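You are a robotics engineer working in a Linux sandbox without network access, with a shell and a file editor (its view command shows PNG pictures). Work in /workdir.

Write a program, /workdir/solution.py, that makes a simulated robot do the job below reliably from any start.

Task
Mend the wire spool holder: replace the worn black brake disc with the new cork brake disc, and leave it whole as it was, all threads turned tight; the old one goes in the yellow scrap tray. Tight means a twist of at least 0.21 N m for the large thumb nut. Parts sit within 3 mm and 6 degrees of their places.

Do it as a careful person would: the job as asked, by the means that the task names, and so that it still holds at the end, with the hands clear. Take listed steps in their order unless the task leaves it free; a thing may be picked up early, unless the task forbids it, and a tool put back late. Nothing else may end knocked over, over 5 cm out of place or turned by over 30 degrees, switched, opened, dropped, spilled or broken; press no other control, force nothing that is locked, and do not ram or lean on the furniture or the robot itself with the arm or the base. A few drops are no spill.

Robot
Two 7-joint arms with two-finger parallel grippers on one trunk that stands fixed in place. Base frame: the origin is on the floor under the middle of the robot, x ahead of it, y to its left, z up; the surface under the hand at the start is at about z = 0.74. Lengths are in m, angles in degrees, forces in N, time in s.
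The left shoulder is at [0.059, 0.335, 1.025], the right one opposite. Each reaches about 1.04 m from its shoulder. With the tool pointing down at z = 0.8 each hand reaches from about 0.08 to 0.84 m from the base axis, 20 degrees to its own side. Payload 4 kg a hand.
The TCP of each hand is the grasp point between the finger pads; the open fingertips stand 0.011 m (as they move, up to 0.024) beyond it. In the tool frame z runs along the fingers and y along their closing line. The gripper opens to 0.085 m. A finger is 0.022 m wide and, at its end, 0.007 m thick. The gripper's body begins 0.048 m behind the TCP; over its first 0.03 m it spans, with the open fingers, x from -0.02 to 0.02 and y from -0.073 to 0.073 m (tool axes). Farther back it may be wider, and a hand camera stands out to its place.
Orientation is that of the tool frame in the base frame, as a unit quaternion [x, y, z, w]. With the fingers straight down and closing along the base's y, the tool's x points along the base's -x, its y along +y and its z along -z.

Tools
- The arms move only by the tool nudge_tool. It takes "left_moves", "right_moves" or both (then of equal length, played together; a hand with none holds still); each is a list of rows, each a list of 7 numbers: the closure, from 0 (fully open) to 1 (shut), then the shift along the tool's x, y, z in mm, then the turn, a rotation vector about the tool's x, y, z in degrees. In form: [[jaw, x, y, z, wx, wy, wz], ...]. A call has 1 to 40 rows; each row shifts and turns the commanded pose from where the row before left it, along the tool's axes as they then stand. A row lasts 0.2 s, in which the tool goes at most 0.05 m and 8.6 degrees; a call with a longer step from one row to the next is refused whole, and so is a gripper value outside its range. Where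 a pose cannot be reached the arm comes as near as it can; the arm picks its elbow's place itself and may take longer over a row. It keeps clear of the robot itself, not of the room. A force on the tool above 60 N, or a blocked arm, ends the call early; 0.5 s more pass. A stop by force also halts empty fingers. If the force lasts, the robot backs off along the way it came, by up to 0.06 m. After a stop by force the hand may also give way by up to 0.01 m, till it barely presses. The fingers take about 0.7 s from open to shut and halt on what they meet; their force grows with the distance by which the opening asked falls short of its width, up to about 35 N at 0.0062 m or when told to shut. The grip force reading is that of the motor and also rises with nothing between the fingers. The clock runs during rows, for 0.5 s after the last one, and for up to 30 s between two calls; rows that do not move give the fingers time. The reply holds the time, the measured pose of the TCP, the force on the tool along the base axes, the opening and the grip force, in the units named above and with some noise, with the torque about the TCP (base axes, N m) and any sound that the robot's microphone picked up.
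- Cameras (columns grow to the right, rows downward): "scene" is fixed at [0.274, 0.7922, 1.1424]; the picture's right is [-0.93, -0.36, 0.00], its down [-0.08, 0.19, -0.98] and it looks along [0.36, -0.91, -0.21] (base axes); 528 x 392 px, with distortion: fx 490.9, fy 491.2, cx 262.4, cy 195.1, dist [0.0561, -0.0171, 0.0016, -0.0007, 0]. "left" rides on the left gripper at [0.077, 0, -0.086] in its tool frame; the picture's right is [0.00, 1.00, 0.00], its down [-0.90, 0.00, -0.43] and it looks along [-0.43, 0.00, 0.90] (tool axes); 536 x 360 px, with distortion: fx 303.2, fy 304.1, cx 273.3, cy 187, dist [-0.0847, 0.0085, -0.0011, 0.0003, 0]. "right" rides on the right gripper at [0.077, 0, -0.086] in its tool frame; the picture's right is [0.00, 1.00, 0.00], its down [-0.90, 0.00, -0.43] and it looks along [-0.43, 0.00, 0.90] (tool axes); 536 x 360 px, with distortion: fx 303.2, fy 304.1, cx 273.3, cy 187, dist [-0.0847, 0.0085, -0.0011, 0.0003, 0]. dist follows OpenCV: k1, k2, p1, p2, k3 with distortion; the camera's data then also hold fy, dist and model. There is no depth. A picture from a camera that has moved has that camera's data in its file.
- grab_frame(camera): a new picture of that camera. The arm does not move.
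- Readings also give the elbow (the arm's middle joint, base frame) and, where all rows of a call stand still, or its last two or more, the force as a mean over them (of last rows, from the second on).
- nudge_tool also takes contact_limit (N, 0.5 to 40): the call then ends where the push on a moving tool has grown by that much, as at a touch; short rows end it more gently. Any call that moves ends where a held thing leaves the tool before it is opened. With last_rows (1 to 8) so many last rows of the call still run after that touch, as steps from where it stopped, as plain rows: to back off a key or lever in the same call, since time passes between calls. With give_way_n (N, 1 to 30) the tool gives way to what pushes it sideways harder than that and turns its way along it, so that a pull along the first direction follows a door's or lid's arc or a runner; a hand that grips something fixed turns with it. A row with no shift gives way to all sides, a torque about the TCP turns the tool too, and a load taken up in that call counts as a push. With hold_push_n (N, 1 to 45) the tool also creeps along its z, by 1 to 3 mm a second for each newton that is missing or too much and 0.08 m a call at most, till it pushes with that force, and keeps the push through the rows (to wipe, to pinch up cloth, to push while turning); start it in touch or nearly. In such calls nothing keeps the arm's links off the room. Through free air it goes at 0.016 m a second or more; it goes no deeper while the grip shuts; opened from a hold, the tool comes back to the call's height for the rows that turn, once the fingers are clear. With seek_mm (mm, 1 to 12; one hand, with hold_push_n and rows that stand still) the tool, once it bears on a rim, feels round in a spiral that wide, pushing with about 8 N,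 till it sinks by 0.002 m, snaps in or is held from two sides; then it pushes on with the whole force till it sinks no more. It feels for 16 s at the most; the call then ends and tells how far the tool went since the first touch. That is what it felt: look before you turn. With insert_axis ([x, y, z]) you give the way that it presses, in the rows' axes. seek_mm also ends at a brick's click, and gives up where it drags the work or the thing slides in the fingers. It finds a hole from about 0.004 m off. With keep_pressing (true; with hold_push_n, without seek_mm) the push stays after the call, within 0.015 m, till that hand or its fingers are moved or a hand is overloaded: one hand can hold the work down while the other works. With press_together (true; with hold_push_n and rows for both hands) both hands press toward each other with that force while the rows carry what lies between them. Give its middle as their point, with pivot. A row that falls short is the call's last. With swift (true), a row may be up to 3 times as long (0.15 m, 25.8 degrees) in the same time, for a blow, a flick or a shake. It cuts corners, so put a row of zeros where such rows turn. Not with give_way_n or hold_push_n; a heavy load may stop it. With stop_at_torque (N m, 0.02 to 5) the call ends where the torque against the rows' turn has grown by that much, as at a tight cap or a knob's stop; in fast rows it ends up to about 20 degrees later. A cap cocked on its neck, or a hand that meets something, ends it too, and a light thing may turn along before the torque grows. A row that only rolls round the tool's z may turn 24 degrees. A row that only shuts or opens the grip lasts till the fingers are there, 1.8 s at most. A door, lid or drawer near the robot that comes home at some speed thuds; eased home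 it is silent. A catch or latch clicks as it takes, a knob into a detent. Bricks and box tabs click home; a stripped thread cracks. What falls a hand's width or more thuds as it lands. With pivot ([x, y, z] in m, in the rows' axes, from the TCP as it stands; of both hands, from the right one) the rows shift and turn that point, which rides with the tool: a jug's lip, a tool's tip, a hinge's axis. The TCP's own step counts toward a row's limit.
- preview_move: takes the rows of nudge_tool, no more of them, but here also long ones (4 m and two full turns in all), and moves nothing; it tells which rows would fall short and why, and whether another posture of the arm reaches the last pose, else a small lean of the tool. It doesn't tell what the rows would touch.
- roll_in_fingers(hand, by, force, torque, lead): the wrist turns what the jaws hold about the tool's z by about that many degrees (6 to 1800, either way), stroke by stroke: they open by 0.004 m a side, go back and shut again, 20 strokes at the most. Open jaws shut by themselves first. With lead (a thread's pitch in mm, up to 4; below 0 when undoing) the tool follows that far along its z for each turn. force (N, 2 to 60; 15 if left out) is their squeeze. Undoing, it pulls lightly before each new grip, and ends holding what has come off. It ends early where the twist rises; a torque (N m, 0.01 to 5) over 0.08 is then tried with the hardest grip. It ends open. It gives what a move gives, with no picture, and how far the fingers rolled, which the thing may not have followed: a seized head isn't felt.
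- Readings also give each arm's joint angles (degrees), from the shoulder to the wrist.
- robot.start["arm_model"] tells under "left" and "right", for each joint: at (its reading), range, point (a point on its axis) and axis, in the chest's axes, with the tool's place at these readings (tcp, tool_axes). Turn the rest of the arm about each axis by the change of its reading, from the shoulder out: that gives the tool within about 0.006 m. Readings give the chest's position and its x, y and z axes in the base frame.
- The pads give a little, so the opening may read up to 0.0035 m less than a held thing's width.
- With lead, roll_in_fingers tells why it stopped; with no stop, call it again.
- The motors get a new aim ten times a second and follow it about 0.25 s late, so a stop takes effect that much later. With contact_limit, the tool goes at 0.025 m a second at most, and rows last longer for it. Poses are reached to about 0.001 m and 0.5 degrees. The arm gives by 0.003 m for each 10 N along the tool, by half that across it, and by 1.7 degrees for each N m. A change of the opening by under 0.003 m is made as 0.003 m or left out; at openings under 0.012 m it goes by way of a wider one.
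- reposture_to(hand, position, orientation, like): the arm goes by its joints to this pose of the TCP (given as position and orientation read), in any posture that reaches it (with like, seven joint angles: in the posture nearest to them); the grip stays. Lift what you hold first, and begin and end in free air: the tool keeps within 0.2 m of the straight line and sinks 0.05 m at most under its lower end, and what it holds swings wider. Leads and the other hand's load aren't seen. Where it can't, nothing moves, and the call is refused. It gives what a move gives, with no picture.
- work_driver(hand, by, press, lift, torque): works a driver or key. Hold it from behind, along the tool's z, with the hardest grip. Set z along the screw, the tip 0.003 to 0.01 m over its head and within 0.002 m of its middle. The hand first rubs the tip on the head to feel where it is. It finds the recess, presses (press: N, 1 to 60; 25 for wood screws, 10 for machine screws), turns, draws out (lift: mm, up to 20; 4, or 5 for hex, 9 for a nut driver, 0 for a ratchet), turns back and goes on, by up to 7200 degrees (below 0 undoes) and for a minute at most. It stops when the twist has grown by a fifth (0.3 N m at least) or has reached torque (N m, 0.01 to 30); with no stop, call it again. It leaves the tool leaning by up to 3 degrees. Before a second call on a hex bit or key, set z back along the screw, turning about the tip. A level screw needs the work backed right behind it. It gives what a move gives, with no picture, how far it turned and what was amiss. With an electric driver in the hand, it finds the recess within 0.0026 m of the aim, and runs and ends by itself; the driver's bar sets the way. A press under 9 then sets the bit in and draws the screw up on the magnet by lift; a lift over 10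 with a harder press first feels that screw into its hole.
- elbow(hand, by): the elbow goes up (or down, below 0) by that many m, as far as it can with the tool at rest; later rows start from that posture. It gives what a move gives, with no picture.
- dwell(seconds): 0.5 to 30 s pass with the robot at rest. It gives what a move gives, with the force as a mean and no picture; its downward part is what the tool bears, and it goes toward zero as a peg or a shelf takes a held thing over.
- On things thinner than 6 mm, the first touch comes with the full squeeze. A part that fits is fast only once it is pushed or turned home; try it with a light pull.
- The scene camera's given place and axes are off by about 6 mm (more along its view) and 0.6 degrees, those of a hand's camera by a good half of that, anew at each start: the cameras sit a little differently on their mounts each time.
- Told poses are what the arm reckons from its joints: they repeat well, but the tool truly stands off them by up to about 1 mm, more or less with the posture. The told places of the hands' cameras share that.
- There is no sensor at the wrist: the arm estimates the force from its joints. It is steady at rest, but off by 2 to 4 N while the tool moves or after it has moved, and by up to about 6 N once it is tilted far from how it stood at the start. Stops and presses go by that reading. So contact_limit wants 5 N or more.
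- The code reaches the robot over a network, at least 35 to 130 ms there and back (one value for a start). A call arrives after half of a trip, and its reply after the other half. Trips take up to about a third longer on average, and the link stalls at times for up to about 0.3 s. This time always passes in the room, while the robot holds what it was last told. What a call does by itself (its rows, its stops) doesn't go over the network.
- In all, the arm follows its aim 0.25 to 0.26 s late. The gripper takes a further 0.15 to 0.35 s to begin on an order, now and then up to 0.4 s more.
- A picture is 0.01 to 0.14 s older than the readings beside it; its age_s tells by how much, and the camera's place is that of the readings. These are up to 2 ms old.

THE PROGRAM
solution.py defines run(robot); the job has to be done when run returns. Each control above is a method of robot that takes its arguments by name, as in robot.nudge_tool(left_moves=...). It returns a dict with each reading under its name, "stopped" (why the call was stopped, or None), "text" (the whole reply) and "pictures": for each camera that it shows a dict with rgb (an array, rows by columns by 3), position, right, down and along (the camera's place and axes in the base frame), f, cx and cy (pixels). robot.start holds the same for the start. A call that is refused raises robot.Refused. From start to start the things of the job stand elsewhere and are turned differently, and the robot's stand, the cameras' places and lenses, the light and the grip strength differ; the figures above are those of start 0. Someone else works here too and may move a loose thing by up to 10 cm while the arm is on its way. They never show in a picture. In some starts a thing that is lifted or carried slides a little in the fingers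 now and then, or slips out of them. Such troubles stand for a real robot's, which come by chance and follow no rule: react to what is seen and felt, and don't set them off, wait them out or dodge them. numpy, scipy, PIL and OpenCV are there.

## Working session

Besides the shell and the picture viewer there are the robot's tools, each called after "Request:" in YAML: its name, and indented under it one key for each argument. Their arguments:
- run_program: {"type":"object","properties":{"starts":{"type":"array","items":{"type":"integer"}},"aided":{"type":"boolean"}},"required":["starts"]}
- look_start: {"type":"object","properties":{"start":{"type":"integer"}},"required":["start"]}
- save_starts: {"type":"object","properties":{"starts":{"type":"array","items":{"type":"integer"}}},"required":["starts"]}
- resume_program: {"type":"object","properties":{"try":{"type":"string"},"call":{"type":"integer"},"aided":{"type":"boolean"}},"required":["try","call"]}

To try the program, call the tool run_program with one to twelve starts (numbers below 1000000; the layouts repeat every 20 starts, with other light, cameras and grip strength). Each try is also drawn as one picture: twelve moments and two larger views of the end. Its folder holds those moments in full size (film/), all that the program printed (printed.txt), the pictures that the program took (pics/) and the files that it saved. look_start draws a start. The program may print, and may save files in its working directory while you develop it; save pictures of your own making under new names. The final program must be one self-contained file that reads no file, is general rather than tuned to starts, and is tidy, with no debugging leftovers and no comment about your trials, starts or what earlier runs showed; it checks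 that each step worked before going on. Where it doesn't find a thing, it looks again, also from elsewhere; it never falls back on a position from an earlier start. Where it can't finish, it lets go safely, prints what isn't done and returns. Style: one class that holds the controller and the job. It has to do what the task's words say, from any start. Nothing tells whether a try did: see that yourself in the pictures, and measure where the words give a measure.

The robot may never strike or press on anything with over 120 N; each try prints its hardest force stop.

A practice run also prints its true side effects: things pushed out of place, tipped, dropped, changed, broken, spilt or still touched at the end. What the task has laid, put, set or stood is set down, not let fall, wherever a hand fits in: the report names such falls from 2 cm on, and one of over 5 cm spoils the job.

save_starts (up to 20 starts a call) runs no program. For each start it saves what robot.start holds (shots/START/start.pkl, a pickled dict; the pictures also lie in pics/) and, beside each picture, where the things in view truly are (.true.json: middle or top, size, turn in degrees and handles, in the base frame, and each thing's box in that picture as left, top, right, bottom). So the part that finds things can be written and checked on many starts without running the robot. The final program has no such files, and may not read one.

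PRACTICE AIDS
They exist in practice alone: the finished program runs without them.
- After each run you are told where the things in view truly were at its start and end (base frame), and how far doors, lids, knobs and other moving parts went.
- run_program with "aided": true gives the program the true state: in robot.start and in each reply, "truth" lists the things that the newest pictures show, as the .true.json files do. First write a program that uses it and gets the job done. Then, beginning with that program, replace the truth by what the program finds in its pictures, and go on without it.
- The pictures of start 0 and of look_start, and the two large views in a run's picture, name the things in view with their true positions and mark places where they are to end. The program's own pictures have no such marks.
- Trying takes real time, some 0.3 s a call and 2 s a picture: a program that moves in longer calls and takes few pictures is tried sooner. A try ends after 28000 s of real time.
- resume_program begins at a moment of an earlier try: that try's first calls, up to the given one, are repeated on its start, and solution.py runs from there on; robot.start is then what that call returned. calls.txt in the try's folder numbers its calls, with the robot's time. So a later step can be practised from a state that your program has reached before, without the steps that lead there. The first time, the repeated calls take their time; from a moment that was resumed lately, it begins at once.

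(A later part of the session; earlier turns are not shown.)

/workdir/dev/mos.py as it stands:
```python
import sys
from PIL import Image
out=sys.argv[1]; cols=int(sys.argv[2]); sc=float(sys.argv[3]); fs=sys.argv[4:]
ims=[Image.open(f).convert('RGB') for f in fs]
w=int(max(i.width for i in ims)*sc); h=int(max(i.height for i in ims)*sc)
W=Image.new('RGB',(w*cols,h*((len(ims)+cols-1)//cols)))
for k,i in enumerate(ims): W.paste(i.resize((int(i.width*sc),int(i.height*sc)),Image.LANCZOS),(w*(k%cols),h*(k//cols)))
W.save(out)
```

Request:
run_program:
  starts: [0]
  aided: true

```text
start 0: the program ran to its end; ended at 288 s after 34 calls; force stops 0; side effects: spool nut is still touched; picture: runs/004_start0/film.png
truly, at the start (base frame, m): spool holder foot middle [0.534, 0.094, 0.831], turned -75.0 degrees; cork brake disc middle [0.707, 0.181, 0.756], turned -54.0 degrees; brass carrier plate middle [0.534, 0.094, 0.8], turned -75.0 degrees; small blue spool middle [0.534, 0.094, 0.831], turned -75.0 degrees; red clamp collar middle [0.534, 0.094, 0.864], turned -75.0 degrees; brake spring middle [0.534, 0.094, 0.882], turned -75.0 degrees; large thumb nut middle [0.534, 0.094, 0.9], turned -75.0 degrees; worn black brake disc middle [0.534, 0.094, 0.792], turned -75.0 degrees; scrap tray top [0.587, -0.069, 0.756], turned -89.0 degrees; spool holder board middle [0.583, 0.121, 0.746], turned -89.0 degrees
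truly, at the end (base frame, m): spool holder foot middle [0.534, 0.094, 0.831], turned -75.0 degrees; cork brake disc middle [0.707, 0.181, 0.756], turned -54.0 degrees; brass carrier plate middle [0.534, 0.094, 0.8], turned -75.0 degrees; small blue spool middle [0.534, 0.094, 0.831], turned -75.0 degrees; red clamp collar middle [0.534, 0.094, 0.864], turned -75.0 degrees; brake spring middle [0.534, 0.094, 0.882], turned -75.0 degrees; large thumb nut middle [0.534, 0.094, 0.914], turned -135.0 degrees; worn black brake disc middle [0.534, 0.094, 0.792], turned -75.0 degrees; scrap tray top [0.587, -0.069, 0.756], turned -89.0 degrees; spool holder board middle [0.583, 0.121, 0.746], turned -89.0 degrees; yellow scrap tray middle [0.587, -0.069, 0.764], turned -89.0 degrees; spool holder leaflet middle [0.909, 0.041, 0.873], turned -95.0 degrees
aw': -76.0, 'tilt': 0, 'foot_top_z': [0.898, 0.912]} {'name': 'spool holder foot', 'centre': [0.534, 0.094, 0.831], 'size': [0.15, 0.13, 0.158], 'yaw': -75.0, 'tilt': 0, 'foot_top_z': [0.752, 0.91]}
{'stopped': None, 'clock': 236.9, 'left_position': [0.5345, 0.0949, 0.9244], 'left_orientation': [0.714, 0.7, -0.002, -0.006], 'left_force': [0.0, -0.9, -0.7], 'left_mean force': [0.05, -0.78, -0.72], 'left_wrist_torque': [0.23, -0.01, 0.25], 'left_gripper_width': 0.0468, 'left_gripper_force': 0.1, 'left_joint angles': [41.2, 37.4, 26.2, 79.2, -16.7, 68.0, -102.1], 'left_elbow': [0.258, 0.165, 1.357], 'fingers rolled': -720.0, 'strokes': 5}
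{'name': 'large thumb nut', 'centre': [0.534, 0.094, 0.907], 'size': [0.032, 0.032, 0.014], 'yaw': -76.0, 'tilt': 0, 'foot_top_z': [0.9, 0.914]} {'name': 'spool holder foot', 'centre': [0.534, 0.094, 0.831], 'size': [0.15, 0.13, 0.158], 'yaw': -75.0, 'tilt': 0, 'foot_top_z': [0.752, 0.91]}
{'stopped': 'it has come off its thread and is still held', 'clock': 287.6, 'left_position': [0.5314, 0.0945, 0.931], 'left_orientation': [0.038, 0.999, 0.001, -0.011], 'left_force': [0.1, -0.3, -1.3], 'left_wrist_torque': [0.04, -0.02, 0.0], 'left_gripper_width': 0.0312, 'left_gripper_force': 34.6, 'left_joint angles': [54.2, 43.0, 52.7, 79.3, -34.1, 75.6, -175.6], 'left_elbow': [0.236, 0.0991, 1.329], 'fingers rolled': -441.0, 'strokes': 5}
{'name': 'large thumb nut', 'centre': [0.534, 0.094, 0.914], 'size': [0.032, 0.032, 0.014], 'yaw': -135.0, 'tilt': 1, 'foot_top_z': [0.907, 0.921]} {'name': 'spool holder foot', 'centre': [0.534, 0.094, 0.831], 'size': [0.15, 0.13, 0.158], 'yaw': -75.0, 'tilt': 0, 'foot_top_z': [0.752, 0.91]}
clock: 287.6
left_position: [0.5314, 0.0945, 0.931]
left_orientation: [0.038, 0.999, 0.001, -0.011]
left_force: [0.1, -0.3, -1.3]
left_wrist_torque: [0.04, -0.02, 0.0]
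left_gripper_width: 0.0312
left_gripper_force: 34.6
left_joint angles: [54.2, 43.0, 52.7, 79.3, -34.1, 75.6, -175.6]
left_elbow: [0.236, 0.0991, 1.329]
right_position: [0.3664, -0.0869, 1.1839]
right_orientation: [0.001, 1.0, 0.0, 0.001]
right_force: [-0.9, 1.0, -0.3]
right_wrist_torque: [-0.21, -0.04, 0.12]
right_gripper_width: 0.0853
right_gripper_force: 0.1
right_joint angles: [37.7, 11.2, -0.7, 68.6, 0.2, 100.1, 141.5]
right_elbow: [0.128, -0.2839, 1.4382]
chest position: [0.0002, -0.0, 1.0248]
chest axes: [[1.0, 0.0, 0.0], [0.0, 1.0, 0.0], [0.0, 0.0, 1.0]]
fingers rolled: -441.0
strokes: 5
stopped: it has come off its thread and is still held
```

```bash
cd /workdir; head -30 runs/004_start0/printed.txt | cut -c1-520; python3 dev/mos.py v/m0.png 3 1 runs/004_start0/a?.png runs/004_start0/b[03].png
```

```text
move left [0.534 0.094 1.   ] err mm [-0.5 -1.   1.1] deg 0.18 F [-0.1, -0.6, 0.8] w 0.0853 stop None J [17.5, 33.3, -16.1, 70.4, 8.9, 77.6, 56.9] t 2.9
[0.5339, 0.0938, 1.0005] [-0.706, 0.708, 0.001, 0.0]
[0.5339, 0.0938, 1.0006] [-0.706, 0.708, 0.001, 0.0]
[0.5339, 0.0938, 1.0006] [-0.706, 0.708, 0.001, 0.0]
0.5 [0.5339, 0.0938, 1.0006] [-0.706, 0.708, 0.001, 0.0]
0.5 [0.5341, 0.0929, 1.0004] [-0.706, 0.708, 0.001, 0.0]
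0.5 [0.5342, 0.093, 1.0004] [-0.706, 0.708, 0.001, 0.0]
0.5 [0.5338, 0.0916, 1.0005] [-0.706, 0.708, 0.001, 0.0]
-2 [0.534, 0.0939, 1.0005] [-0.706, 0.708, 0.001, 0.0]
10 [0.5338, 0.0836, 1.0008] [-0.706, 0.708, 0.001, 0.0]
-10 [0.5336, 0.094, 1.0006] [-0.706, 0.708, 0.0, -0.001]
10 [0.5339, 0.0838, 0.9998] [-0.706, 0.708, 0.001, 0.0]
-10 [0.5336, 0.0931, 1.0005] [-0.706, 0.708, 0.0, -0.001]
0.2 [0.5336, 0.093, 1.0006] [-0.706, 0.708, 0.001, 0.0]
0.2 [0.5335, 0.093, 1.0004] [-0.706, 0.708, 0.001, 0.0]
0.2 [0.5335, 0.093, 1.0005] [-0.706, 0.708, 0.001, 0.0]
[0.5335, 0.093, 1.0005]
move left [0.534 0.094 0.95 ] err mm [ 0.4  0.1 -0.1] deg 0.2 F [-0.4, -0.7, 0.0] w 0.0853 stop None J [17.2, 35.5, -16.0, 76.3, 9.8, 69.6, 56.3] t 16.7
move left [0.534 0.094 0.95 ] err mm [0.2 0.  0.1] deg 0.58 F [-0.8, -0.7, -0.3] w 0.0853 stop None J [17.0, 35.2, -16.0, 76.9, 9.4, 69.0, 56.1] t 17.5
grip 0.45 0.0473 0.0 F [-0.8, -0.7, -0.3] None
move left [0.534 0.094 0.917] err mm [ 0.3 -0.5  0.3] deg 0.18 F [-1.0, -0.1, 0.7] w 0.0473 stop None J [17.3, 37.3, -15.7, 79.5, 10.4, 64.7, 55.7] t 19.7
move left [0.534 0.094 0.917] err mm [-0.7  0.7  0. ] deg 0.37 F [-0.9, 0.0, -0.1] w 0.0473 stop None J [17.5, 36.9, -15.5, 80.2, 10.7, 64.1, 55.4] t 20.5
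{'stopped': None, 'clock': 91.1, 'left_position': [0.5343, 0.0938, 0.919], 'left_orientation': [0.713, 0.701, 0.001, -0.004], 'left_force': [1.5, -0.7, -0.3], 'left_mean force': [1.37, -0.56, -0.35], 'left_wrist_torque': [0.13, 0.1, 0.01], 'left_gripper_width': 0.0468, 'left_gripper_force': 0.0, 'left_joint angles': [42.2, 37.6, 27.4, 80.3, -17.5, 66.6, -101.6], 'left_elbow': [0.2561, 0.1609, 1.356], 'fingers rolled': -720.0, 'strokes': 6}
{'name': 'large thumb nut', 'centre': [0.534, 0.094, 0.902], 'size': [0.032, 0.032, 0.014], 'yaw': -76.0, 'tilt': 0, 'foot_top_z': [0.895, 0.909]} {'name': 'spool holder foot', 'centre': [0.534, 0.094, 0.831], 'size': [0.15, 0.13, 0.158], 'yaw': -75.0, 'tilt': 0, 'foot_top_z': [0.752, 0.91]}
{'stopped': None, 'clock': 163.5, 'left_position': [0.5343, 0.0944, 0.9222], 'left_orientation': [0.714, 0.7, -0.005, -0.01], 'left_force': [-1.5, -0.9, -0.6], 'left_mean force': [-1.5, -0.77, -0.8], 'left_wrist_torque': [0.19, -0.3, 0.08], 'left_gripper_width': 0.046, 'left_gripper_force': 0.1, 'left_joint angles': [40.0, 37.6, 24.3, 78.8, -15.7, 68.2, -102.8], 'left_elbow': [0.2619, 0.1681, 1.356], 'fingers rolled': -720.0, 'strokes': 5}
{'name': 'large thumb nut', 'centre': [0.534, 0.094, 0.905], 'size': [0.032, 0.032, 0.014], 'yaw': -76.0, 'tilt': 0, 'foot_top_z': [0.898, 0.912]} {'name': 'spool holder foot', 'centre': [0.534, 0.094, 0.831], 'size': [0.15, 0.13, 0.158], 'yaw': -75.0, 'tilt': 0, 'foot_top_z': [0.752, 0.91]}
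{'stopped': None, 'clock': 236.9, 'left_position': [0.5345, 0.0949, 0.9244], 'left_orientation': [0.714, 0.7, -0.002, -0.006], 'left_force': [0.0, -0.9, -0.7], 'left_mean force': [0.05, -0.78, -0.72], 'left_wrist_torque': [0.23, -0.01, 0.25], 'left_gripper_width': 0.0468, 'left_gripper_force': 0.1, 'left_joint angles': [41.2, 37.4, 26.2, 79.2, -16.7, 68.0, -102.1], 'left_elbow': [0.258, 0.165, 1.357], 'fingers rolled': -720.0, 'strokes': 5}
{'name': 'large thumb nut', 'centre': [0.534, 0.094, 0.907], 'size': [0.032, 0.032, 0.014], 'yaw': -76.0, 'tilt': 0, 'foot_top_z': [0.9, 0.914]} {'name': 'spool holder foot', 'centre': [0.534, 0.094, 0.831], 'size': [0.15, 0.13, 0.158], 'yaw': -75.0, 'tilt': 0, 'foot_top_z': [0.752, 0.91]}
{'stopped': 'it has come off its thread and is still held', 'clock': 287.6, 'left_position': [0.5314, 0.0945, 0.931], 'left_orientation': [0.038, 0.999, 0.001, -0.011], 'left_force': [0.1, -0.3, -1.3], 'left_wrist_torque': [0.04, -0.02, 0.0], 'left_gripper_width': 0.0312, 'left_gripper_force': 34.6, 'left_joint angles': [54.2, 43.0, 52.7, 79.3, -34.1, 75.6, -175.6], 'left_elbow': [0.236, 0.0991, 1.329], 'fingers rolled': -441.0, 'strokes': 5}
{'name': 'large thumb nut', 'centre': [0.534, 0.094, 0.914], 'size': [0.032, 0.032, 0.014], 'yaw': -135.0, 'tilt': 1, 'foot_top_z': [0.907, 0.921]} {'name': 'spool holder foot', 'centre': [0.534, 0.094, 0.831], 'size': [0.15, 0.13, 0.158], 'yaw': -75.0, 'tilt': 0, 'foot_top_z': [0.752, 0.91]}
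```

View /workdir/v/m0.png

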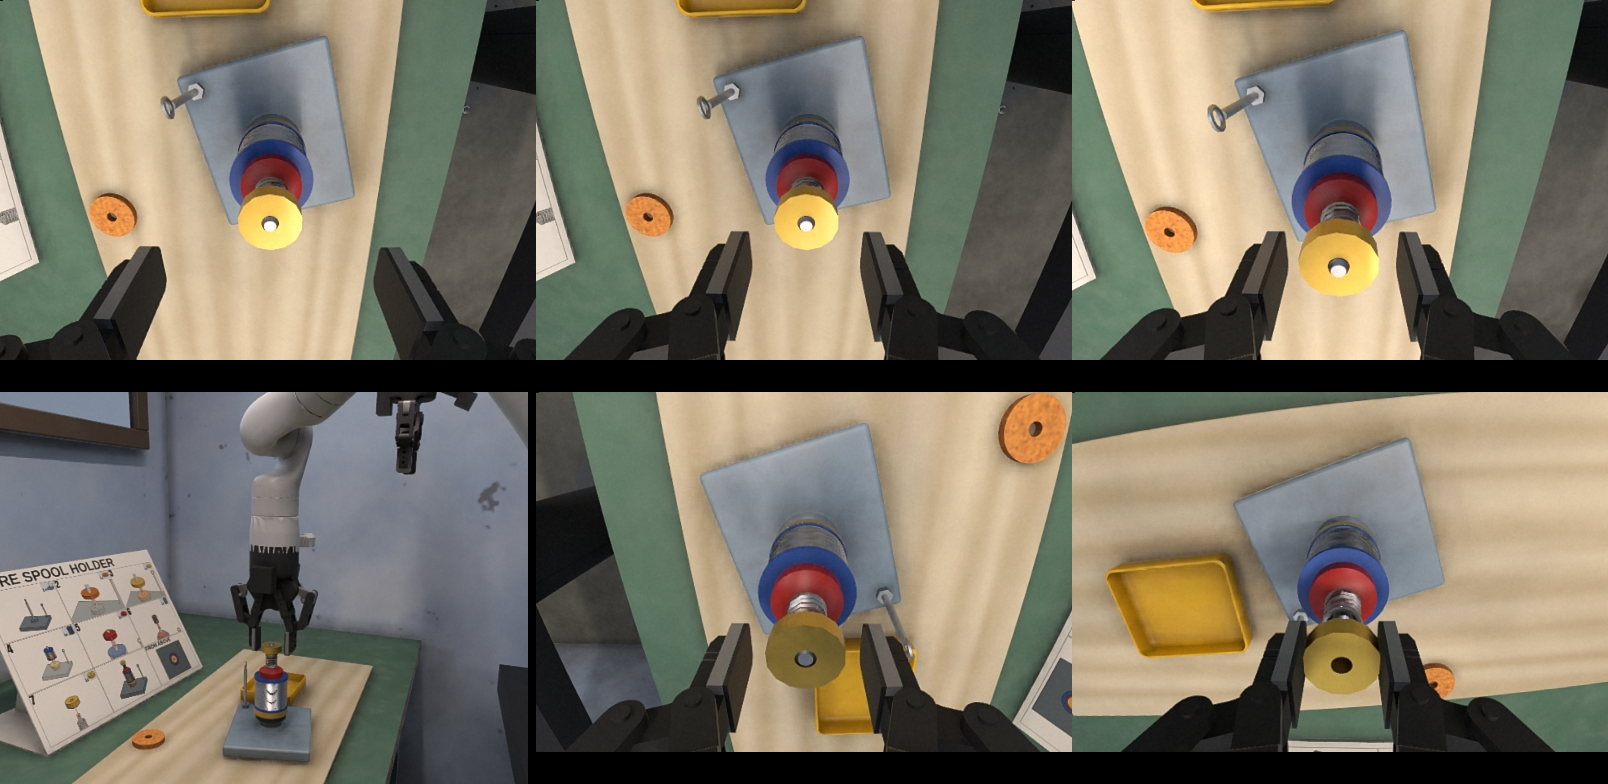

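```bash
cd /workdir; ls -l --time-style=full-iso runs/004_start0/ dev/e2.py | head -20; tail -12 runs/004_start0/calls.txt
cat > dev/base.py <<'EOF'
import numpy as np, cv2, pickle
from scipy.spatial.transform import Rotation as Rot
np.set_printoptions(suppress=True, precision=4, linewidth=200)
UP = np.array([0, 0, 1.])
def tool(az, tilt):
    a, t = np.radians(az), np.radians(tilt)
    h = np.array([np.cos(a), np.sin(a), 0]); up = np.array([0, 0, 1.])
    z = h*np.sin(t) - up*np.cos(t)
    x = h*np.cos(t) + up*np.sin(t)
    return np.column_stack([x, np.cross(z, x), z])
def jaw_for(w): return float(np.clip(1 - w/0.0855, 0, 1))
def tip(w): return float(np.interp(w, [0, .02, .032, .038, .05, .054, .066, .085], [.024, .0237, .0228, .0222, .0205, .0197, .017, .011]))

class Base:
    def __init__(s, robot):
        s.r = robot; s.last = robot.start; s.n = 0
        s.jaw = {h: (1. if s.last[h+'_gripper_force'] > 10 else jaw_for(s.last[h+'_gripper_width'])) for h in ('left', 'right')}
        s.truth = {t['name']: t for t in robot.start.get('truth', []) or []}
        s.aim = {h: s.pose(h) for h in ('left', 'right')}
    def take(s, rep):
        s.last = {**s.last, **rep}
        for t in rep.get('truth', []) or []: s.truth[t['name']] = t
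        return rep
    def pose(s, h='left'):
        return np.array(s.last[h+'_position'], float), Rot.from_quat(s.last[h+'_orientation']).as_matrix()
    def sync(s, h='left'): s.aim[h] = s.pose(h)
    def rows(s, h, p, R, step=0.04, turn=8., jaw=None, start=None):
        p0, R0 = start or s.aim[h]
        w = Rot.from_matrix(R0.T @ R).as_rotvec()
        n = int(max(1, np.ceil(np.linalg.norm(p-p0)/step), np.ceil(np.degrees(np.linalg.norm(w))/turn)))
        out = []
        for i in range(n):
            Ri = R0 @ Rot.from_rotvec(w*i/n).as_matrix()
            out.append([s.jaw[h] if jaw is None else jaw, *(Ri.T @ (p-p0)/n*1000), *np.degrees(w/n)])
        return [[float(v) for v in r] for r in out]
    def move(s, p, R=None, h='left', step=0.04, jaw=None, fine=0, quiet=False, **kw):
        p = np.array(p, float)
        if R is None: R = s.aim[h][1]
        if jaw is not None: s.jaw[h] = jaw
        rows = s.rows(h, p, R, step)
        if fine: rows.append([s.jaw[h], 0, 0, 0, 0, 0, 0])
        for i in range(0, len(rows), 40):
            rep = s.take(s.r.nudge_tool(**{h+'_moves': rows[i:i+40]}, **kw))
            if rep['stopped']: break
        s.aim[h] = (p, R)
        if rep['stopped']: s.sync(h)
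        for k in range(fine):
            q, Q = s.pose(h)
            if rep['stopped'] or (np.linalg.norm(q-p) < 0.0006 and np.degrees(Rot.from_matrix(Q.T@R).magnitude()) < 0.5): break
            rep = s.take(s.r.nudge_tool(**{h+'_moves': s.rows(h, p, R, start=(q, Q))+[[s.jaw[h], 0, 0, 0, 0, 0, 0]]}))
        q, Q = s.pose(h)
        if not quiet: print('mv', np.round(p, 4), 'e', np.round((q-p)*1000, 1), round(np.degrees(Rot.from_matrix(Q.T@R).magnitude()), 1), 'F', rep[h+'_force'], 'w', rep[h+'_gripper_width'], rep['stopped'] or '', np.round(rep[h+'_joint angles']).astype(int), rep['clock'], *[rep[k] for k in rep if 'sound' in k or 'heard' in k])
        return rep
    def grip(s, jaw, h='left'):
        s.jaw[h] = jaw
        rep = s.take(s.r.nudge_tool(**{h+'_moves': [[jaw, 0, 0, 0, 0, 0, 0]]}))
        print('grip', round(jaw, 2), rep[h+'_gripper_width'], rep[h+'_gripper_force'], 'F', rep[h+'_force'], rep['stopped'] or '')
        return rep
    def pic(s, cam='left', name=None):
        rep = s.take(s.r.grab_frame(camera=cam))
        P = rep['pictures'][cam]
        if name:
            pickle.dump({'pic': P, 'rep': {k: v for k, v in s.last.items() if k not in ('pictures', 'arm_model')}, 'truth': dict(s.truth)}, open(name+'.pkl', 'wb'))
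            cv2.imwrite(name+'.png', P['rgb'][..., ::-1])
        return P
    def tell(s, name):
        t = s.truth[name]; print('   ', name, t['centre'], t['yaw'], t['tilt'], t['foot_top_z'])
EOF
cat > dev/e3.py <<'EOF'
def run(robot):
    b = Base(robot)
    c = np.array([0.534, 0.094, 0.])
    RV = tool(-90, 0); RT = tool(-90, 55)
    p, R = b.pose()
    b.move(p + 0.03*UP)
    b.move([0.45, -0.35, 1.15], h='right')
    b.pic('left', 'a0')
    rep = b.take(robot.reposture_to(hand='left', position=[0.53, 0.2, 0.98], orientation=list(Rot.from_matrix(RV).as_quat()), like=[0, 33, -16, 70, 9, 77, 57])); b.sync()
    print(rep['left_joint angles'])
    spot = {'large thumb nut': [0.47, 0.48], 'brake spring': [0.47, 0.40], 'red clamp collar': [0.70, 0.48], 'small blue spool': [0.70, 0.36], 'brass carrier plate': [0.58, 0.36], 'worn black brake disc': [0.52, 0.25]}
    s = np.array(spot['large thumb nut'] + [0.])
    b.move(s + 0.85*UP, RV, fine=2)
    b.move(s + 0.79*UP)
    b.move(s + 0.765*UP, step=0.004, contact_limit=6)
    b.pic('left', 'a1'); b.tell('large thumb nut')
    b.grip(jaw_for(0.05))
    b.move(s + 0.85*UP)
    b.pic('left', 'a2'); b.tell('large thumb nut')
    for name, z0, w, over, RR in [('brake spring', 0.871, 0.02, 0.003, RV), ('red clamp collar', 0.857, 0.038, 0.0015, RV), ('small blue spool', 0.805, 0.054, 0.042, RV), ('brass carrier plate', 0.796, 0.054, 0.001, RT), ('worn black brake disc', 0.788, 0.05, 0.001, RT)]:
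        k = name.split()[-1]
        print('=====', name)
        off = -RR[:, 2]*tip(w) + (RR[:, 0]*0.011 if RR is RT else 0) + over*UP
        if RR is RT: off = off + np.array([0, -0.002, 0])
        b.move(b.aim['left'][0]*[1, 1, 0] + 0.97*UP, RR)
        b.move(c + 0.94*UP + off*[1, 1, 0], RR, jaw=jaw_for(w+0.016), fine=1)
        b.pic('left', 'b_'+k)
        b.move(c + z0*UP + off, RR, step=0.02, fine=2)
        b.grip(1)
        b.pic('left', 'c_'+k); b.tell(name)
        b.move(c + 0.925*UP + off, RR, step=0.01)
        b.pic('left', 'd_'+k); b.tell(name)
        s = np.array(spot[name] + [0.])
        b.move(s + 0.925*UP + off)
        b.move(s + 0.76*UP + off, fine=1)
        b.move(s + 0.745*UP + off, step=0.002, contact_limit=6)
        b.pic('left', 'e_'+k); b.tell(name)
        b.grip(jaw_for(w+0.016))
        b.move(s + 0.85*UP + off)
        b.pic('left', 'f_'+k); b.tell(name)
EOF
cat dev/base.py dev/e3.py > solution.py
```

```text
-rw-r--r-- 1 agent agent 1234 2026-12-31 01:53:20.040572484 +0000 dev/e2.py

runs/004_start0/:
total 7808
-rw-r--r-- 1 agent agent  582550 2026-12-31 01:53:46.039800668 +0000 a1.pkl
-rw-r--r-- 1 agent agent  258583 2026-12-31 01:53:46.041939846 +0000 a1.png
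-rw-r--r-- 1 agent agent  582550 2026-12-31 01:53:47.287605917 +0000 a2.pkl
-rw-r--r-- 1 agent agent  258613 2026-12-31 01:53:47.289484826 +0000 a2.png
-rw-r--r-- 1 agent agent  582550 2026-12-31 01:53:48.638184120 +0000 a3.pkl
-rw-r--r-- 1 agent agent  262610 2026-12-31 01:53:48.641484868 +0000 a3.png
-rw-r--r-- 1 agent agent  624598 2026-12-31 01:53:49.018409903 +0000 a4.pkl
-rw-r--r-- 1 agent agent  266844 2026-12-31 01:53:49.021484880 +0000 a4.png
-rw-r--r-- 1 agent agent  582588 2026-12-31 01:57:18.136521501 +0000 b0.pkl
-rw-r--r-- 1 agent agent  260703 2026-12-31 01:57:18.141491345 +0000 b0.png
-rw-r--r-- 1 agent agent  582588 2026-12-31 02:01:20.281000009 +0000 b1.pkl
-rw-r--r-- 1 agent agent  260648 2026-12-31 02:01:20.285498832 +0000 b1.png
-rw-r--r-- 1 agent agent  582588 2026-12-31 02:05:15.704583066 +0000 b2.pkl
-rw-r--r-- 1 agent agent  258672 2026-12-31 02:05:15.705914455 +0000 b2.png
-rw-r--r-- 1 agent agent  582588 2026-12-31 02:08:10.100754679 +0000 b3.pkl
-rw-r--r-- 1 agent agent  239889 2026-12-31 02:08:10.101965978 +0000 b3.png
23 19.7 s nudge_tool
24 20.5 s nudge_tool
25 20.5 s grab_frame
26 20.6 s grab_frame
27 91.1 s roll_in_fingers
28 91.2 s grab_frame
29 163.5 s roll_in_fingers
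30 163.6 s grab_frame
31 236.9 s roll_in_fingers
32 237.0 s grab_frame
33 287.6 s roll_in_fingers
34 287.7 s grab_frame
```

Request:
resume_program:
  try: "runs/004_start0"
  call: 34
  aided: true

```text
start 0: the program ran to its end; ended at 420 s after 101 calls; force stops 0; side effects: none; picture: runs/005_start0/film.png
truly, at the start (base frame, m): spool holder foot middle [0.534, 0.094, 0.831], turned -75.0 degrees; cork brake disc middle [0.707, 0.181, 0.756], turned -54.0 degrees; brass carrier plate middle [0.534, 0.094, 0.8], turned -75.0 degrees; small blue spool middle [0.534, 0.094, 0.831], turned -75.0 degrees; red clamp collar middle [0.534, 0.094, 0.864], turned -75.0 degrees; brake spring middle [0.534, 0.094, 0.882], turned -75.0 degrees; large thumb nut middle [0.534, 0.094, 0.9], turned -75.0 degrees; worn black brake disc middle [0.534, 0.094, 0.792], turned -75.0 degrees; scrap tray top [0.587, -0.069, 0.756], turned -89.0 degrees; spool holder board middle [0.583, 0.121, 0.746], turned -89.0 degrees
truly, at the end (base frame, m): spool holder foot middle [0.534, 0.094, 0.831], turned -75.0 degrees; cork brake disc middle [0.707, 0.181, 0.756], turned -54.0 degrees; small blue spool middle [0.7, 0.36, 0.778], turned -75.0 degrees; worn black brake disc middle [0.52, 0.25, 0.756], turned -75.0 degrees; scrap tray top [0.587, -0.069, 0.756], turned -89.0 degrees; spool holder board middle [0.583, 0.121, 0.746], turned -89.0 degrees; yellow scrap tray middle [0.587, -0.069, 0.764], turned -89.0 degrees; spool holder leaflet middle [0.909, 0.041, 0.873], turned -95.0 degrees
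.3, 0.3] 
    brass carrier plate [0.534, 0.094, 0.8] -75.0 0 [0.796, 0.805]
mv [0.534  0.1018 0.9463] e [0.5 1.  0.2] 0.4 F [0.3, -1.5, -2.4] w 0.052  [-35  52 -54  98 -23  43 103] 389.9
    brass carrier plate [0.534, 0.095, 0.93] -75.0 0 [0.925, 0.934]
mv [0.58   0.3678 0.9463] e [ 0.4  1.5 -1.1] 0.4 F [0.9, -3.1, -2.2] w 0.052  [-51  61 -48  69 -12  79 109] 392.1
mv [0.58   0.3678 0.7813] e [-0.4  0.2  0.1] 0.1 F [1.1, -1.2, -0.8] w 0.052  [-49  75 -44  70  -7  68 118] 394.8
mv [0.58   0.3678 0.7663] e [-0.4  0.1  7. ] 0.1 F [1.8, -1.6, 1.2] w 0.052 stopped in row 8 (left hand): the force on the tool changed by as much as was asked; the commanded pose now lies on the row's line, as far along as the tool got [-49  76 -44  70  -7  68 119] 396.9
    brass carrier plate [0.58, 0.359, 0.757] -75.0 0 [0.752, 0.761]
grip 0.18 0.0697 0.0 F [1.7, -1.8, 0.9] 
mv [0.58   0.3678 0.8713] e [-0.6 -0.3  0.4] 0.2 F [1.2, -2.6, 0.3] w 0.0697  [-50  67 -46  72  -9  73 113] 399.2
    brass carrier plate [0.58, 0.359, 0.756] -75.0 0 [0.752, 0.761]
===== worn black brake disc
mv [0.58   0.3678 0.97  ] e [ 0.3 -0.6  0.6] 0.3 F [1.5, -2.8, -0.4] w 0.0697  [-50  59 -49  68 -12  81 107] 400.5
mv [0.534  0.1025 0.94  ] e [-0.3  0.9  0.1] 0.1 F [0.7, -3.1, 0.4] w 0.0655  [-35  53 -55  98 -21  42 102] 403.6
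mv [0.534  0.1025 0.8098] e [-0.3  0.2  0.1] 0.1 F [1.1, -1.8, 0.5] w 0.0655  [-33  68 -50 100 -18  31 112] 405.8
grip 1 0.0484 34.6 F [1.0, -1.7, 0.5] 
    worn black brake disc [0.534, 0.094, 0.792] -75.0 0 [0.788, 0.796]
mv [0.534  0.1025 0.9468] e [-0.4  0.5  0.2] 0.1 F [0.9, -2.4, 0.4] w 0.0484  [-35  52 -55  98 -21  43 101] 411.1
    worn black brake disc [0.534, 0.094, 0.929] -75.0 0 [0.925, 0.933]
mv [0.52   0.2585 0.9468] e [ 0.4 -0.7 -0.2] 0.1 F [0.2, -1.1, 0.3] w 0.0484  [-51  53 -53  93 -16  60 108] 413.2
mv [0.52   0.2585 0.7818] e [-0.4  0.4 -0.1] 0.1 F [0.3, -2.4, -0.8] w 0.0484  [-49  71 -46  95 -10  46 118] 415.7
mv [0.52   0.2585 0.7668] e [0.2 0.2 7.2] 0.1 F [0.5, -2.0, 1.5] w 0.0484 stopped in row 7 (left hand): the force on the tool changed by as much as was asked; the commanded pose now lies on the row's line, as far along as the tool got [-48  72 -46  94 -10  46 118] 417.7
    worn black brake disc [0.52, 0.25, 0.756] -75.0 0 [0.752, 0.76]
grip 0.23 0.066 0.2 F [0.6, -2.1, 1.0] 
mv [0.52   0.2585 0.8718] e [0.  0.2 0.1] 0.0 F [0.6, -1.4, 0.4] w 0.066  [-50  61 -51  95 -13  53 112] 420.4
    worn black brake disc [0.52, 0.25, 0.756] -75.0 0 [0.752, 0.76]
```

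```bash
cd /workdir; head -52 runs/005_start0/printed.txt | cut -c1-170; cd runs/005_start0; python3 ../../dev/mos.py ../../v/m0.png 4 0.9 a[012].png b_spring.png d_spring.png f_spring.png b_collar.png d_collar.png b_spool.png d_spool.png b_plate.png c_plate.png d_plate.png b_disc.png d_disc.png f_disc.png
```

```text
mv [0.5315 0.0944 0.961 ] e [-0.7  0.7  0.4] 0.0 F [0.6, -1.9, -1.1] w 0.0312  [  56   42   57   76  -35   81 -175] 288.5
mv [ 0.45 -0.35  1.15] e [-0.1 -0.4  0. ] 0.1 F [0.0, 0.2, 1.2] w 0.0853  [-30  13 -36  75   8  94 175] 291.1
[-0.3, 29.7, -24.8, 82.3, 12.4, 70.7, 63.9]
mv [0.47 0.48 0.85] e [-0.2 -0.2 -0.8] 0.6 F [-0.6, -0.4, -0.2] w 0.0312  [-34  33 -20 104  16  46  95] 308.2
mv [0.47 0.48 0.79] e [ 0.  -0.1 -0.9] 0.6 F [0.6, -1.0, 0.6] w 0.0312  [-32  40 -17 107  19  37  92] 309.4
mv [0.47  0.48  0.765] e [-0.7  0.2 10.7] 0.6 F [-0.2, -0.2, 0.2] w 0.0312 stopped in row 6 (left hand): the force on the tool changed by as much as was asked; the comman
    large thumb nut [0.469, 0.483, 0.759] -42.0 1 [0.752, 0.766]
grip 0.42 0.0499 0.1 F [0.0, -0.2, 0.1] 
mv [0.47 0.48 0.85] e [ 0.2 -0.3  0.3] 0.2 F [-0.1, -0.6, 0.1] w 0.0499  [-34  33 -21 104  16  46  95] 313.3
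    large thumb nut [0.469, 0.483, 0.759] -42.0 0 [0.752, 0.766]
===== brake spring
mv [0.47 0.48 0.97] e [0.4 0.5 0.1] 0.6 F [0.0, -1.0, 0.2] w 0.0499  [-38  24 -25  94  10  65 101] 314.6
mv [0.534 0.094 0.94 ] e [-0.5  0.   0.1] 0.4 F [0.7, -0.1, 0.3] w 0.0359  [ 12  37 -26  78  16  68  51] 318.4
mv [0.534  0.094  0.8977] e [ 0.1 -0.3  0.5] 0.2 F [-0.1, 0.3, -0.1] w 0.0359  [ 12  40 -25  81  18  63  50] 321.7
grip 1 0.0192 35.1 F [-0.2, 0.5, 0.0] 
    brake spring [0.534, 0.094, 0.882] -74.0 0 [0.871, 0.893]
mv [0.534  0.094  0.9517] e [ 0.2 -0.6  0.5] 0.3 F [0.6, 0.1, -0.8] w 0.0192  [ 12  37 -26  76  16  71  51] 324.9
    brake spring [0.534, 0.093, 0.936] -74.0 0 [0.925, 0.947]
mv [0.47   0.4    0.9517] e [-1.7  0.2  0.4] 0.2 F [-0.4, -0.5, -1.2] w 0.0185  [-28  22 -25 100  10  60  90] 327.1
mv [0.47   0.4    0.7867] e [ 1.  -0.3  0.3] 0.1 F [-0.3, -0.7, 0.4] w 0.0185  [-22  38 -18 111  20  34  81] 329.8
mv [0.47   0.4    0.7717] e [ 1.  -0.7  7.5] 0.1 F [-0.1, -0.6, 0.6] w 0.0185 stopped in row 7 (left hand): the force on the tool changed by as much as was asked; the com
    brake spring [0.471, 0.4, 0.763] -68.0 0 [0.752, 0.774]
grip 0.58 0.0356 0.1 F [-0.1, -0.4, 0.0] 
mv [0.47   0.4    0.8767] e [-1.1  0.5  0.3] 0.2 F [-1.1, -0.3, -0.8] w 0.0356  [-26  28 -23 107  15  48  86] 334.2
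    brake spring [0.471, 0.4, 0.763] -68.0 0 [0.752, 0.774]
===== red clamp collar
mv [0.47 0.4  0.97] e [-0.6  0.5  0.8] 0.1 F [0.2, -0.8, 0.4] w 0.0356  [-29  21 -26  98  10  64  90] 335.6
mv [0.534 0.094 0.94 ] e [ 0.   0.1 -0.5] 0.2 F [-0.8, -0.6, -0.1] w 0.0536  [ 12  37 -26  78  16  69  51] 338.9
mv [0.534  0.094  0.8807] e [ 0.   0.1 -0.5] 0.2 F [-0.2, -1.2, 0.5] w 0.0536  [ 12  41 -24  83  18  60  49] 340.3
grip 1 0.0369 34.9 F [-0.2, -1.3, 0.6] 
    red clamp collar [0.534, 0.094, 0.864] -75.0 0 [0.857, 0.871]
mv [0.534  0.094  0.9487] e [-0.2 -0.2 -0.6] 0.1 F [-0.3, 0.5, -0.7] w 0.0369  [ 12  37 -26  77  16  70  51] 343.7
    red clamp collar [0.534, 0.094, 0.934] -75.0 0 [0.927, 0.941]
mv [0.7    0.48   0.9487] e [ 0.4  0.6 -1.2] 0.2 F [-0.9, -1.9, -0.5] w 0.0369  [-20  56 -22  36  18  89  96] 346.5
mv [0.7    0.48   0.7837] e [1.  0.1 0.5] 0.4 F [0.5, -1.4, 0.3] w 0.0369  [-21  64 -20  52  20  67  94] 349.2
mv [0.7    0.48   0.7687] e [ 0.9 -0.3  6.5] 0.4 F [0.3, -1.2, 2.1] w 0.0369 stopped in row 8 (left hand): the force on the tool changed by as much as was asked; the comm
    red clamp collar [0.701, 0.48, 0.761] -75.0 0 [0.754, 0.768]
grip 0.37 0.0536 0.1 F [0.2, -1.0, 1.7] 
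mv [0.7    0.48   0.8737] e [-0.8 -0.2 -0.3] 0.1 F [-0.3, -0.6, 0.3] w 0.0536  [-20  58 -21  46  18  78  95] 353.8
    red clamp collar [0.701, 0.48, 0.759] -75.0 0 [0.752, 0.766]
===== small blue spool
mv [0.7  0.48 0.97] e [-0.9 -0.4 -0.5] 0.2 F [-0.3, -0.6, -0.5] w 0.0536  [-19  56 -21  34  17  92  97] 355.0
mv [0.534 0.094 0.94 ] e [ 0.2  0.3 -0.3] 0.6 F [-0.7, -0.4, 0.2] w 0.0697  [ 14  37 -23  77  15  69  52] 359.0
mv [0.534  0.094  0.8667] e [0.1 0.1 0. ] 0.5 F [0.4, 0.1, 1.1] w 0.0697  [ 13  42 -22  83  17  58  51] 361.6
grip 1 0.0525 35.0 F [-0.1, 0.2, 1.0] 
    small blue spool [0.534, 0.094, 0.831] -75.0 0 [0.805, 0.857]
mv [0.534  0.094  0.9867] e [ 0.5  0.5 -0.1] 0.5 F [0.1, -1.0, -5.0] w 0.052  [ 13  35 -24  72  14  76  54] 366.5
    small blue spool [0.534, 0.094, 0.951] -75.0 0 [0.924, 0.977]
mv [0.7    0.36   0.9867] e [ 1.2 -0.3 -1.5] 0.5 F [-0.5, 0.0, -2.9] w 0.0525  [ -9  53 -21  37  16  92  87] 368.7
mv [0.7    0.36   0.8217] e [0.1 0.5 0. ] 0.3 F [0.4, -1.1, -4.8] w 0.052  [-11  59 -21  56  19  69  82] 371.4
mv [0.7    0.36   0.8067] e [0.  0.4 7.7] 0.5 F [0.8, -1.6, -1.4] w 0.0525 stopped in row 7 (left hand): the force on the tool changed by as much as was asked; the comman
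    small blue spool [0.7, 0.36, 0.778] -74.0 1 [0.752, 0.805]
```

View /workdir/v/m0.png

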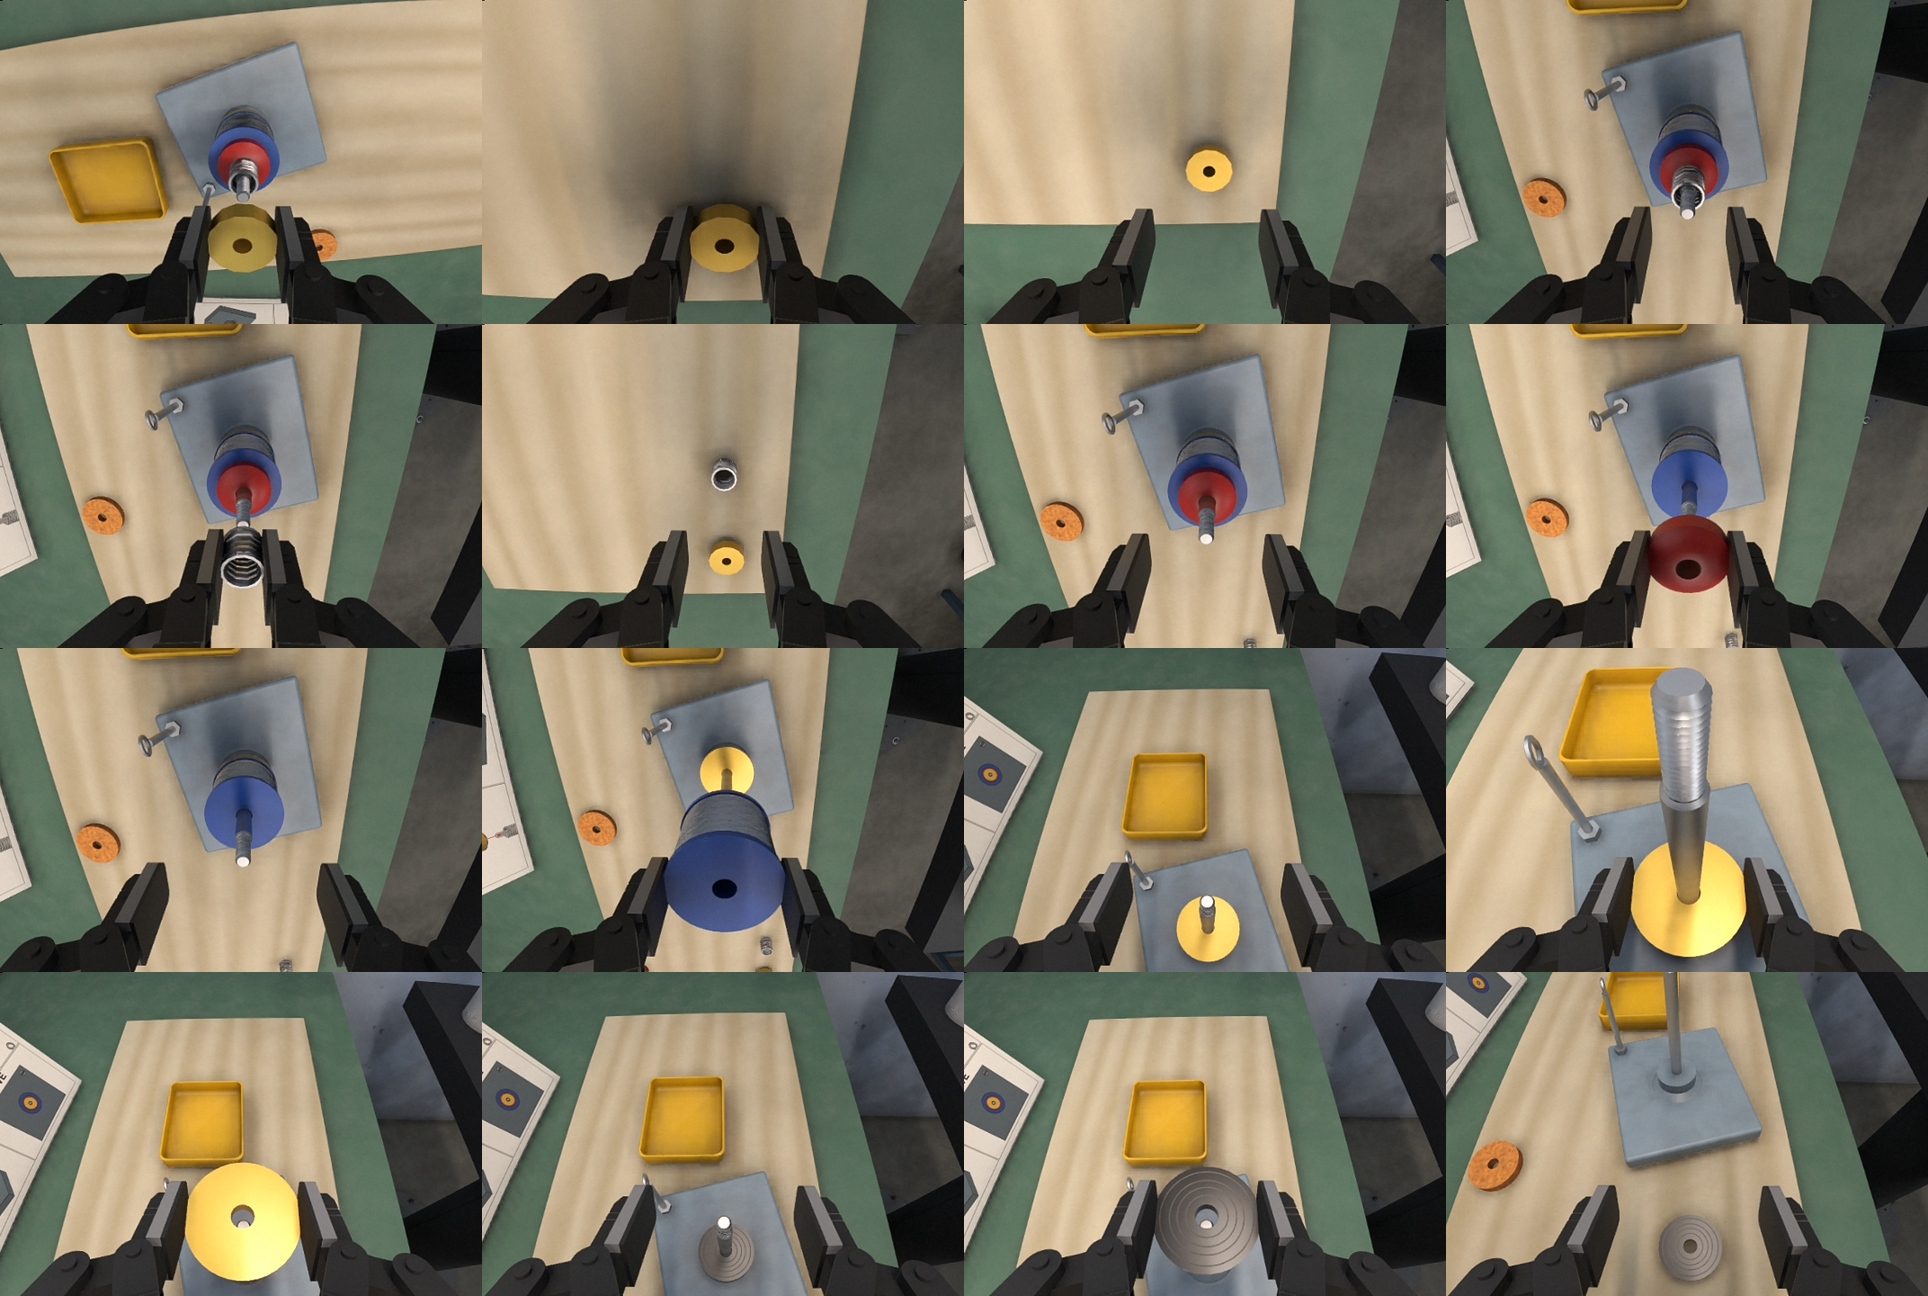

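```bash
cd /workdir; cat > dev/e4.py <<'EOF'
def rollrows(jaw, ang, dz=0., rate=24.):
    n = int(np.ceil(abs(ang)/rate)); return [[jaw, 0, 0, dz/n, 0, 0, ang/n]]*n
def run(robot):
    b = Base(robot)
    c = np.array(b.truth['large thumb nut']['centre'])*[1, 1, 0]
    RV = tool(-90, 0); RT = tool(-90, 55)
    NUT = 'large thumb nut'
    def nudge(rows, **kw):
        rep = b.take(robot.nudge_tool(left_moves=rows, **kw))
        print('  n', rep['left_position'], 'F', rep['left_force'], 'T', rep['left_wrist_torque'], 'w', rep['left_gripper_width'], rep['left_gripper_force'], np.round(rep['left_joint angles']).astype(int), rep['clock'], (rep['stopped'] or '')[:90], *[rep[k] for k in rep if 'sound' in k or 'heard' in k])
        return rep
    b.move([0.40, -0.35, 1.15], h='right')
    b.move(c + 0.97*UP, tool(180, 0), jaw=jaw_for(0.043))
    b.move(c + 0.919*UP, fine=2)
    op = jaw_for(0.043); Z = [0, 0, 0, 0, 0, 0]
    for i in range(10):
        nudge([[1]+Z])
        nudge(rollrows(1, -290, -1.25*290/360) + [[1]+Z]*2)
        if i >= 7:
            rep = nudge([[1, 0, 0, -1, 0, 0, 0]]*4, contact_limit=6)
            if not rep['stopped']: break
        nudge([[op]+Z] + rollrows(op, 290))
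        b.pic('left', 'n%d' % i); b.tell(NUT)
    b.sync(); b.jaw['left'] = 1
    b.pic('left', 'n_off'); b.tell(NUT)
    p, R = b.pose()
    b.move(p + 0.03*UP, step=0.01)
    nudge(rollrows(1, 145)); b.sync()
    spot = {NUT: [0.47, 0.48], 'brake spring': [0.47, 0.40], 'red clamp collar': [0.70, 0.48], 'small blue spool': [0.70, 0.36], 'brass carrier plate': [0.58, 0.36], 'worn black brake disc': [0.52, 0.25]}
    s = np.array(spot[NUT] + [0.])
    b.move(s + 0.95*UP, RV)
    b.move(s + 0.785*UP, fine=1)
    b.move(s + 0.765*UP, step=0.004, contact_limit=6)
    b.grip(jaw_for(0.05))
    b.move(s + 0.85*UP)
    b.pic('left', 'f_nut'); b.tell(NUT)
    L = [('brake spring', 0.871, 0.02, 0.003, RV), ('red clamp collar', 0.857, 0.038, 0.002, RV), ('small blue spool', 0.805, 0.054, 0.042, RV), ('brass carrier plate', 0.796, 0.054, 0.0015, RT), ('worn black brake disc', 0.788, 0.05, 0.0015, RT)]
    def offset(w, over, RR):
        return -RR[:, 2]*tip(w) + (RR[:, 0]*0.011 + np.array([0, -0.002, 0]) if RR is RT else 0) + over*UP
    for name, z0, w, over, RR in L:
        k = name.split()[-1]
        print('=====', name)
        off = offset(w, over, RR)
        b.move(b.aim['left'][0]*[1, 1, 0] + 0.95*UP, RR, quiet=True)
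        b.move(c + 0.94*UP + off*[1, 1, 0], RR, jaw=jaw_for(w+0.016), quiet=True)
        b.move(c + z0*UP + off, RR, step=0.03, fine=2, quiet=True)
        b.grip(1)
        b.move(c + 0.925*UP + off, RR, step=0.015, quiet=True)
        b.pic('left', 'd_'+k); b.tell(name)
        s = np.array(spot[name] + [0.])
        b.move(s + 0.925*UP + off, quiet=True)
        b.move(s + 0.758*UP + off, quiet=True)
        b.move(s + 0.745*UP + off, step=0.003, contact_limit=6)
        b.grip(jaw_for(w+0.016))
        b.move(s + 0.85*UP + off, quiet=True)
        b.pic('left', 'f_'+k); b.tell(name)
    for name, z0, w, over, RR in [('cork brake disc', 0.788, 0.05, 0.0015, RT)] + L[3::-1] + [(NUT, 0.902, 0.032, 0.003, RV)]:
        k = name.split()[-1]
        print('=====', name)
        off = offset(w, over, RR)
        s = np.array(b.truth[name]['centre'])*[1, 1, 0]
        b.move(b.aim['left'][0]*[1, 1, 0] + 0.95*UP, quiet=True)
        b.move(s + 0.94*UP + off*[1, 1, 0], RR, jaw=jaw_for(w+0.016), quiet=True)
        b.move(s + 0.79*UP + off, quiet=True)
        b.pic('left', 'g_'+k); b.tell(name)
        s = np.array(b.truth[name]['centre'])*[1, 1, 0]
        b.move(s + 0.752*UP + off, fine=2)
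        b.grip(1)
        b.move(s + 0.925*UP + off, quiet=True)
        b.move(c + 0.916*UP + off, fine=2)
        b.pic('left', 'h_'+k); b.tell(name)
        if name == NUT:
            b.move(c + 0.89*UP + off, step=0.002, contact_limit=6)
            b.pic('left', 'i_'+k); b.tell(name)
            break
        rep = b.move(c + (z0-0.006)*UP + off, step=0.005, contact_limit=7)
        b.pic('left', 'i_'+k); b.tell(name)
        b.grip(jaw_for(w+0.016))
        b.move(c + 0.95*UP + off*[1, 1, 0], quiet=True)
        b.pic('left', 'j_'+k); b.tell(name)
EOF
cat dev/base.py dev/e4.py > solution.py
```

```text
(no output)
```

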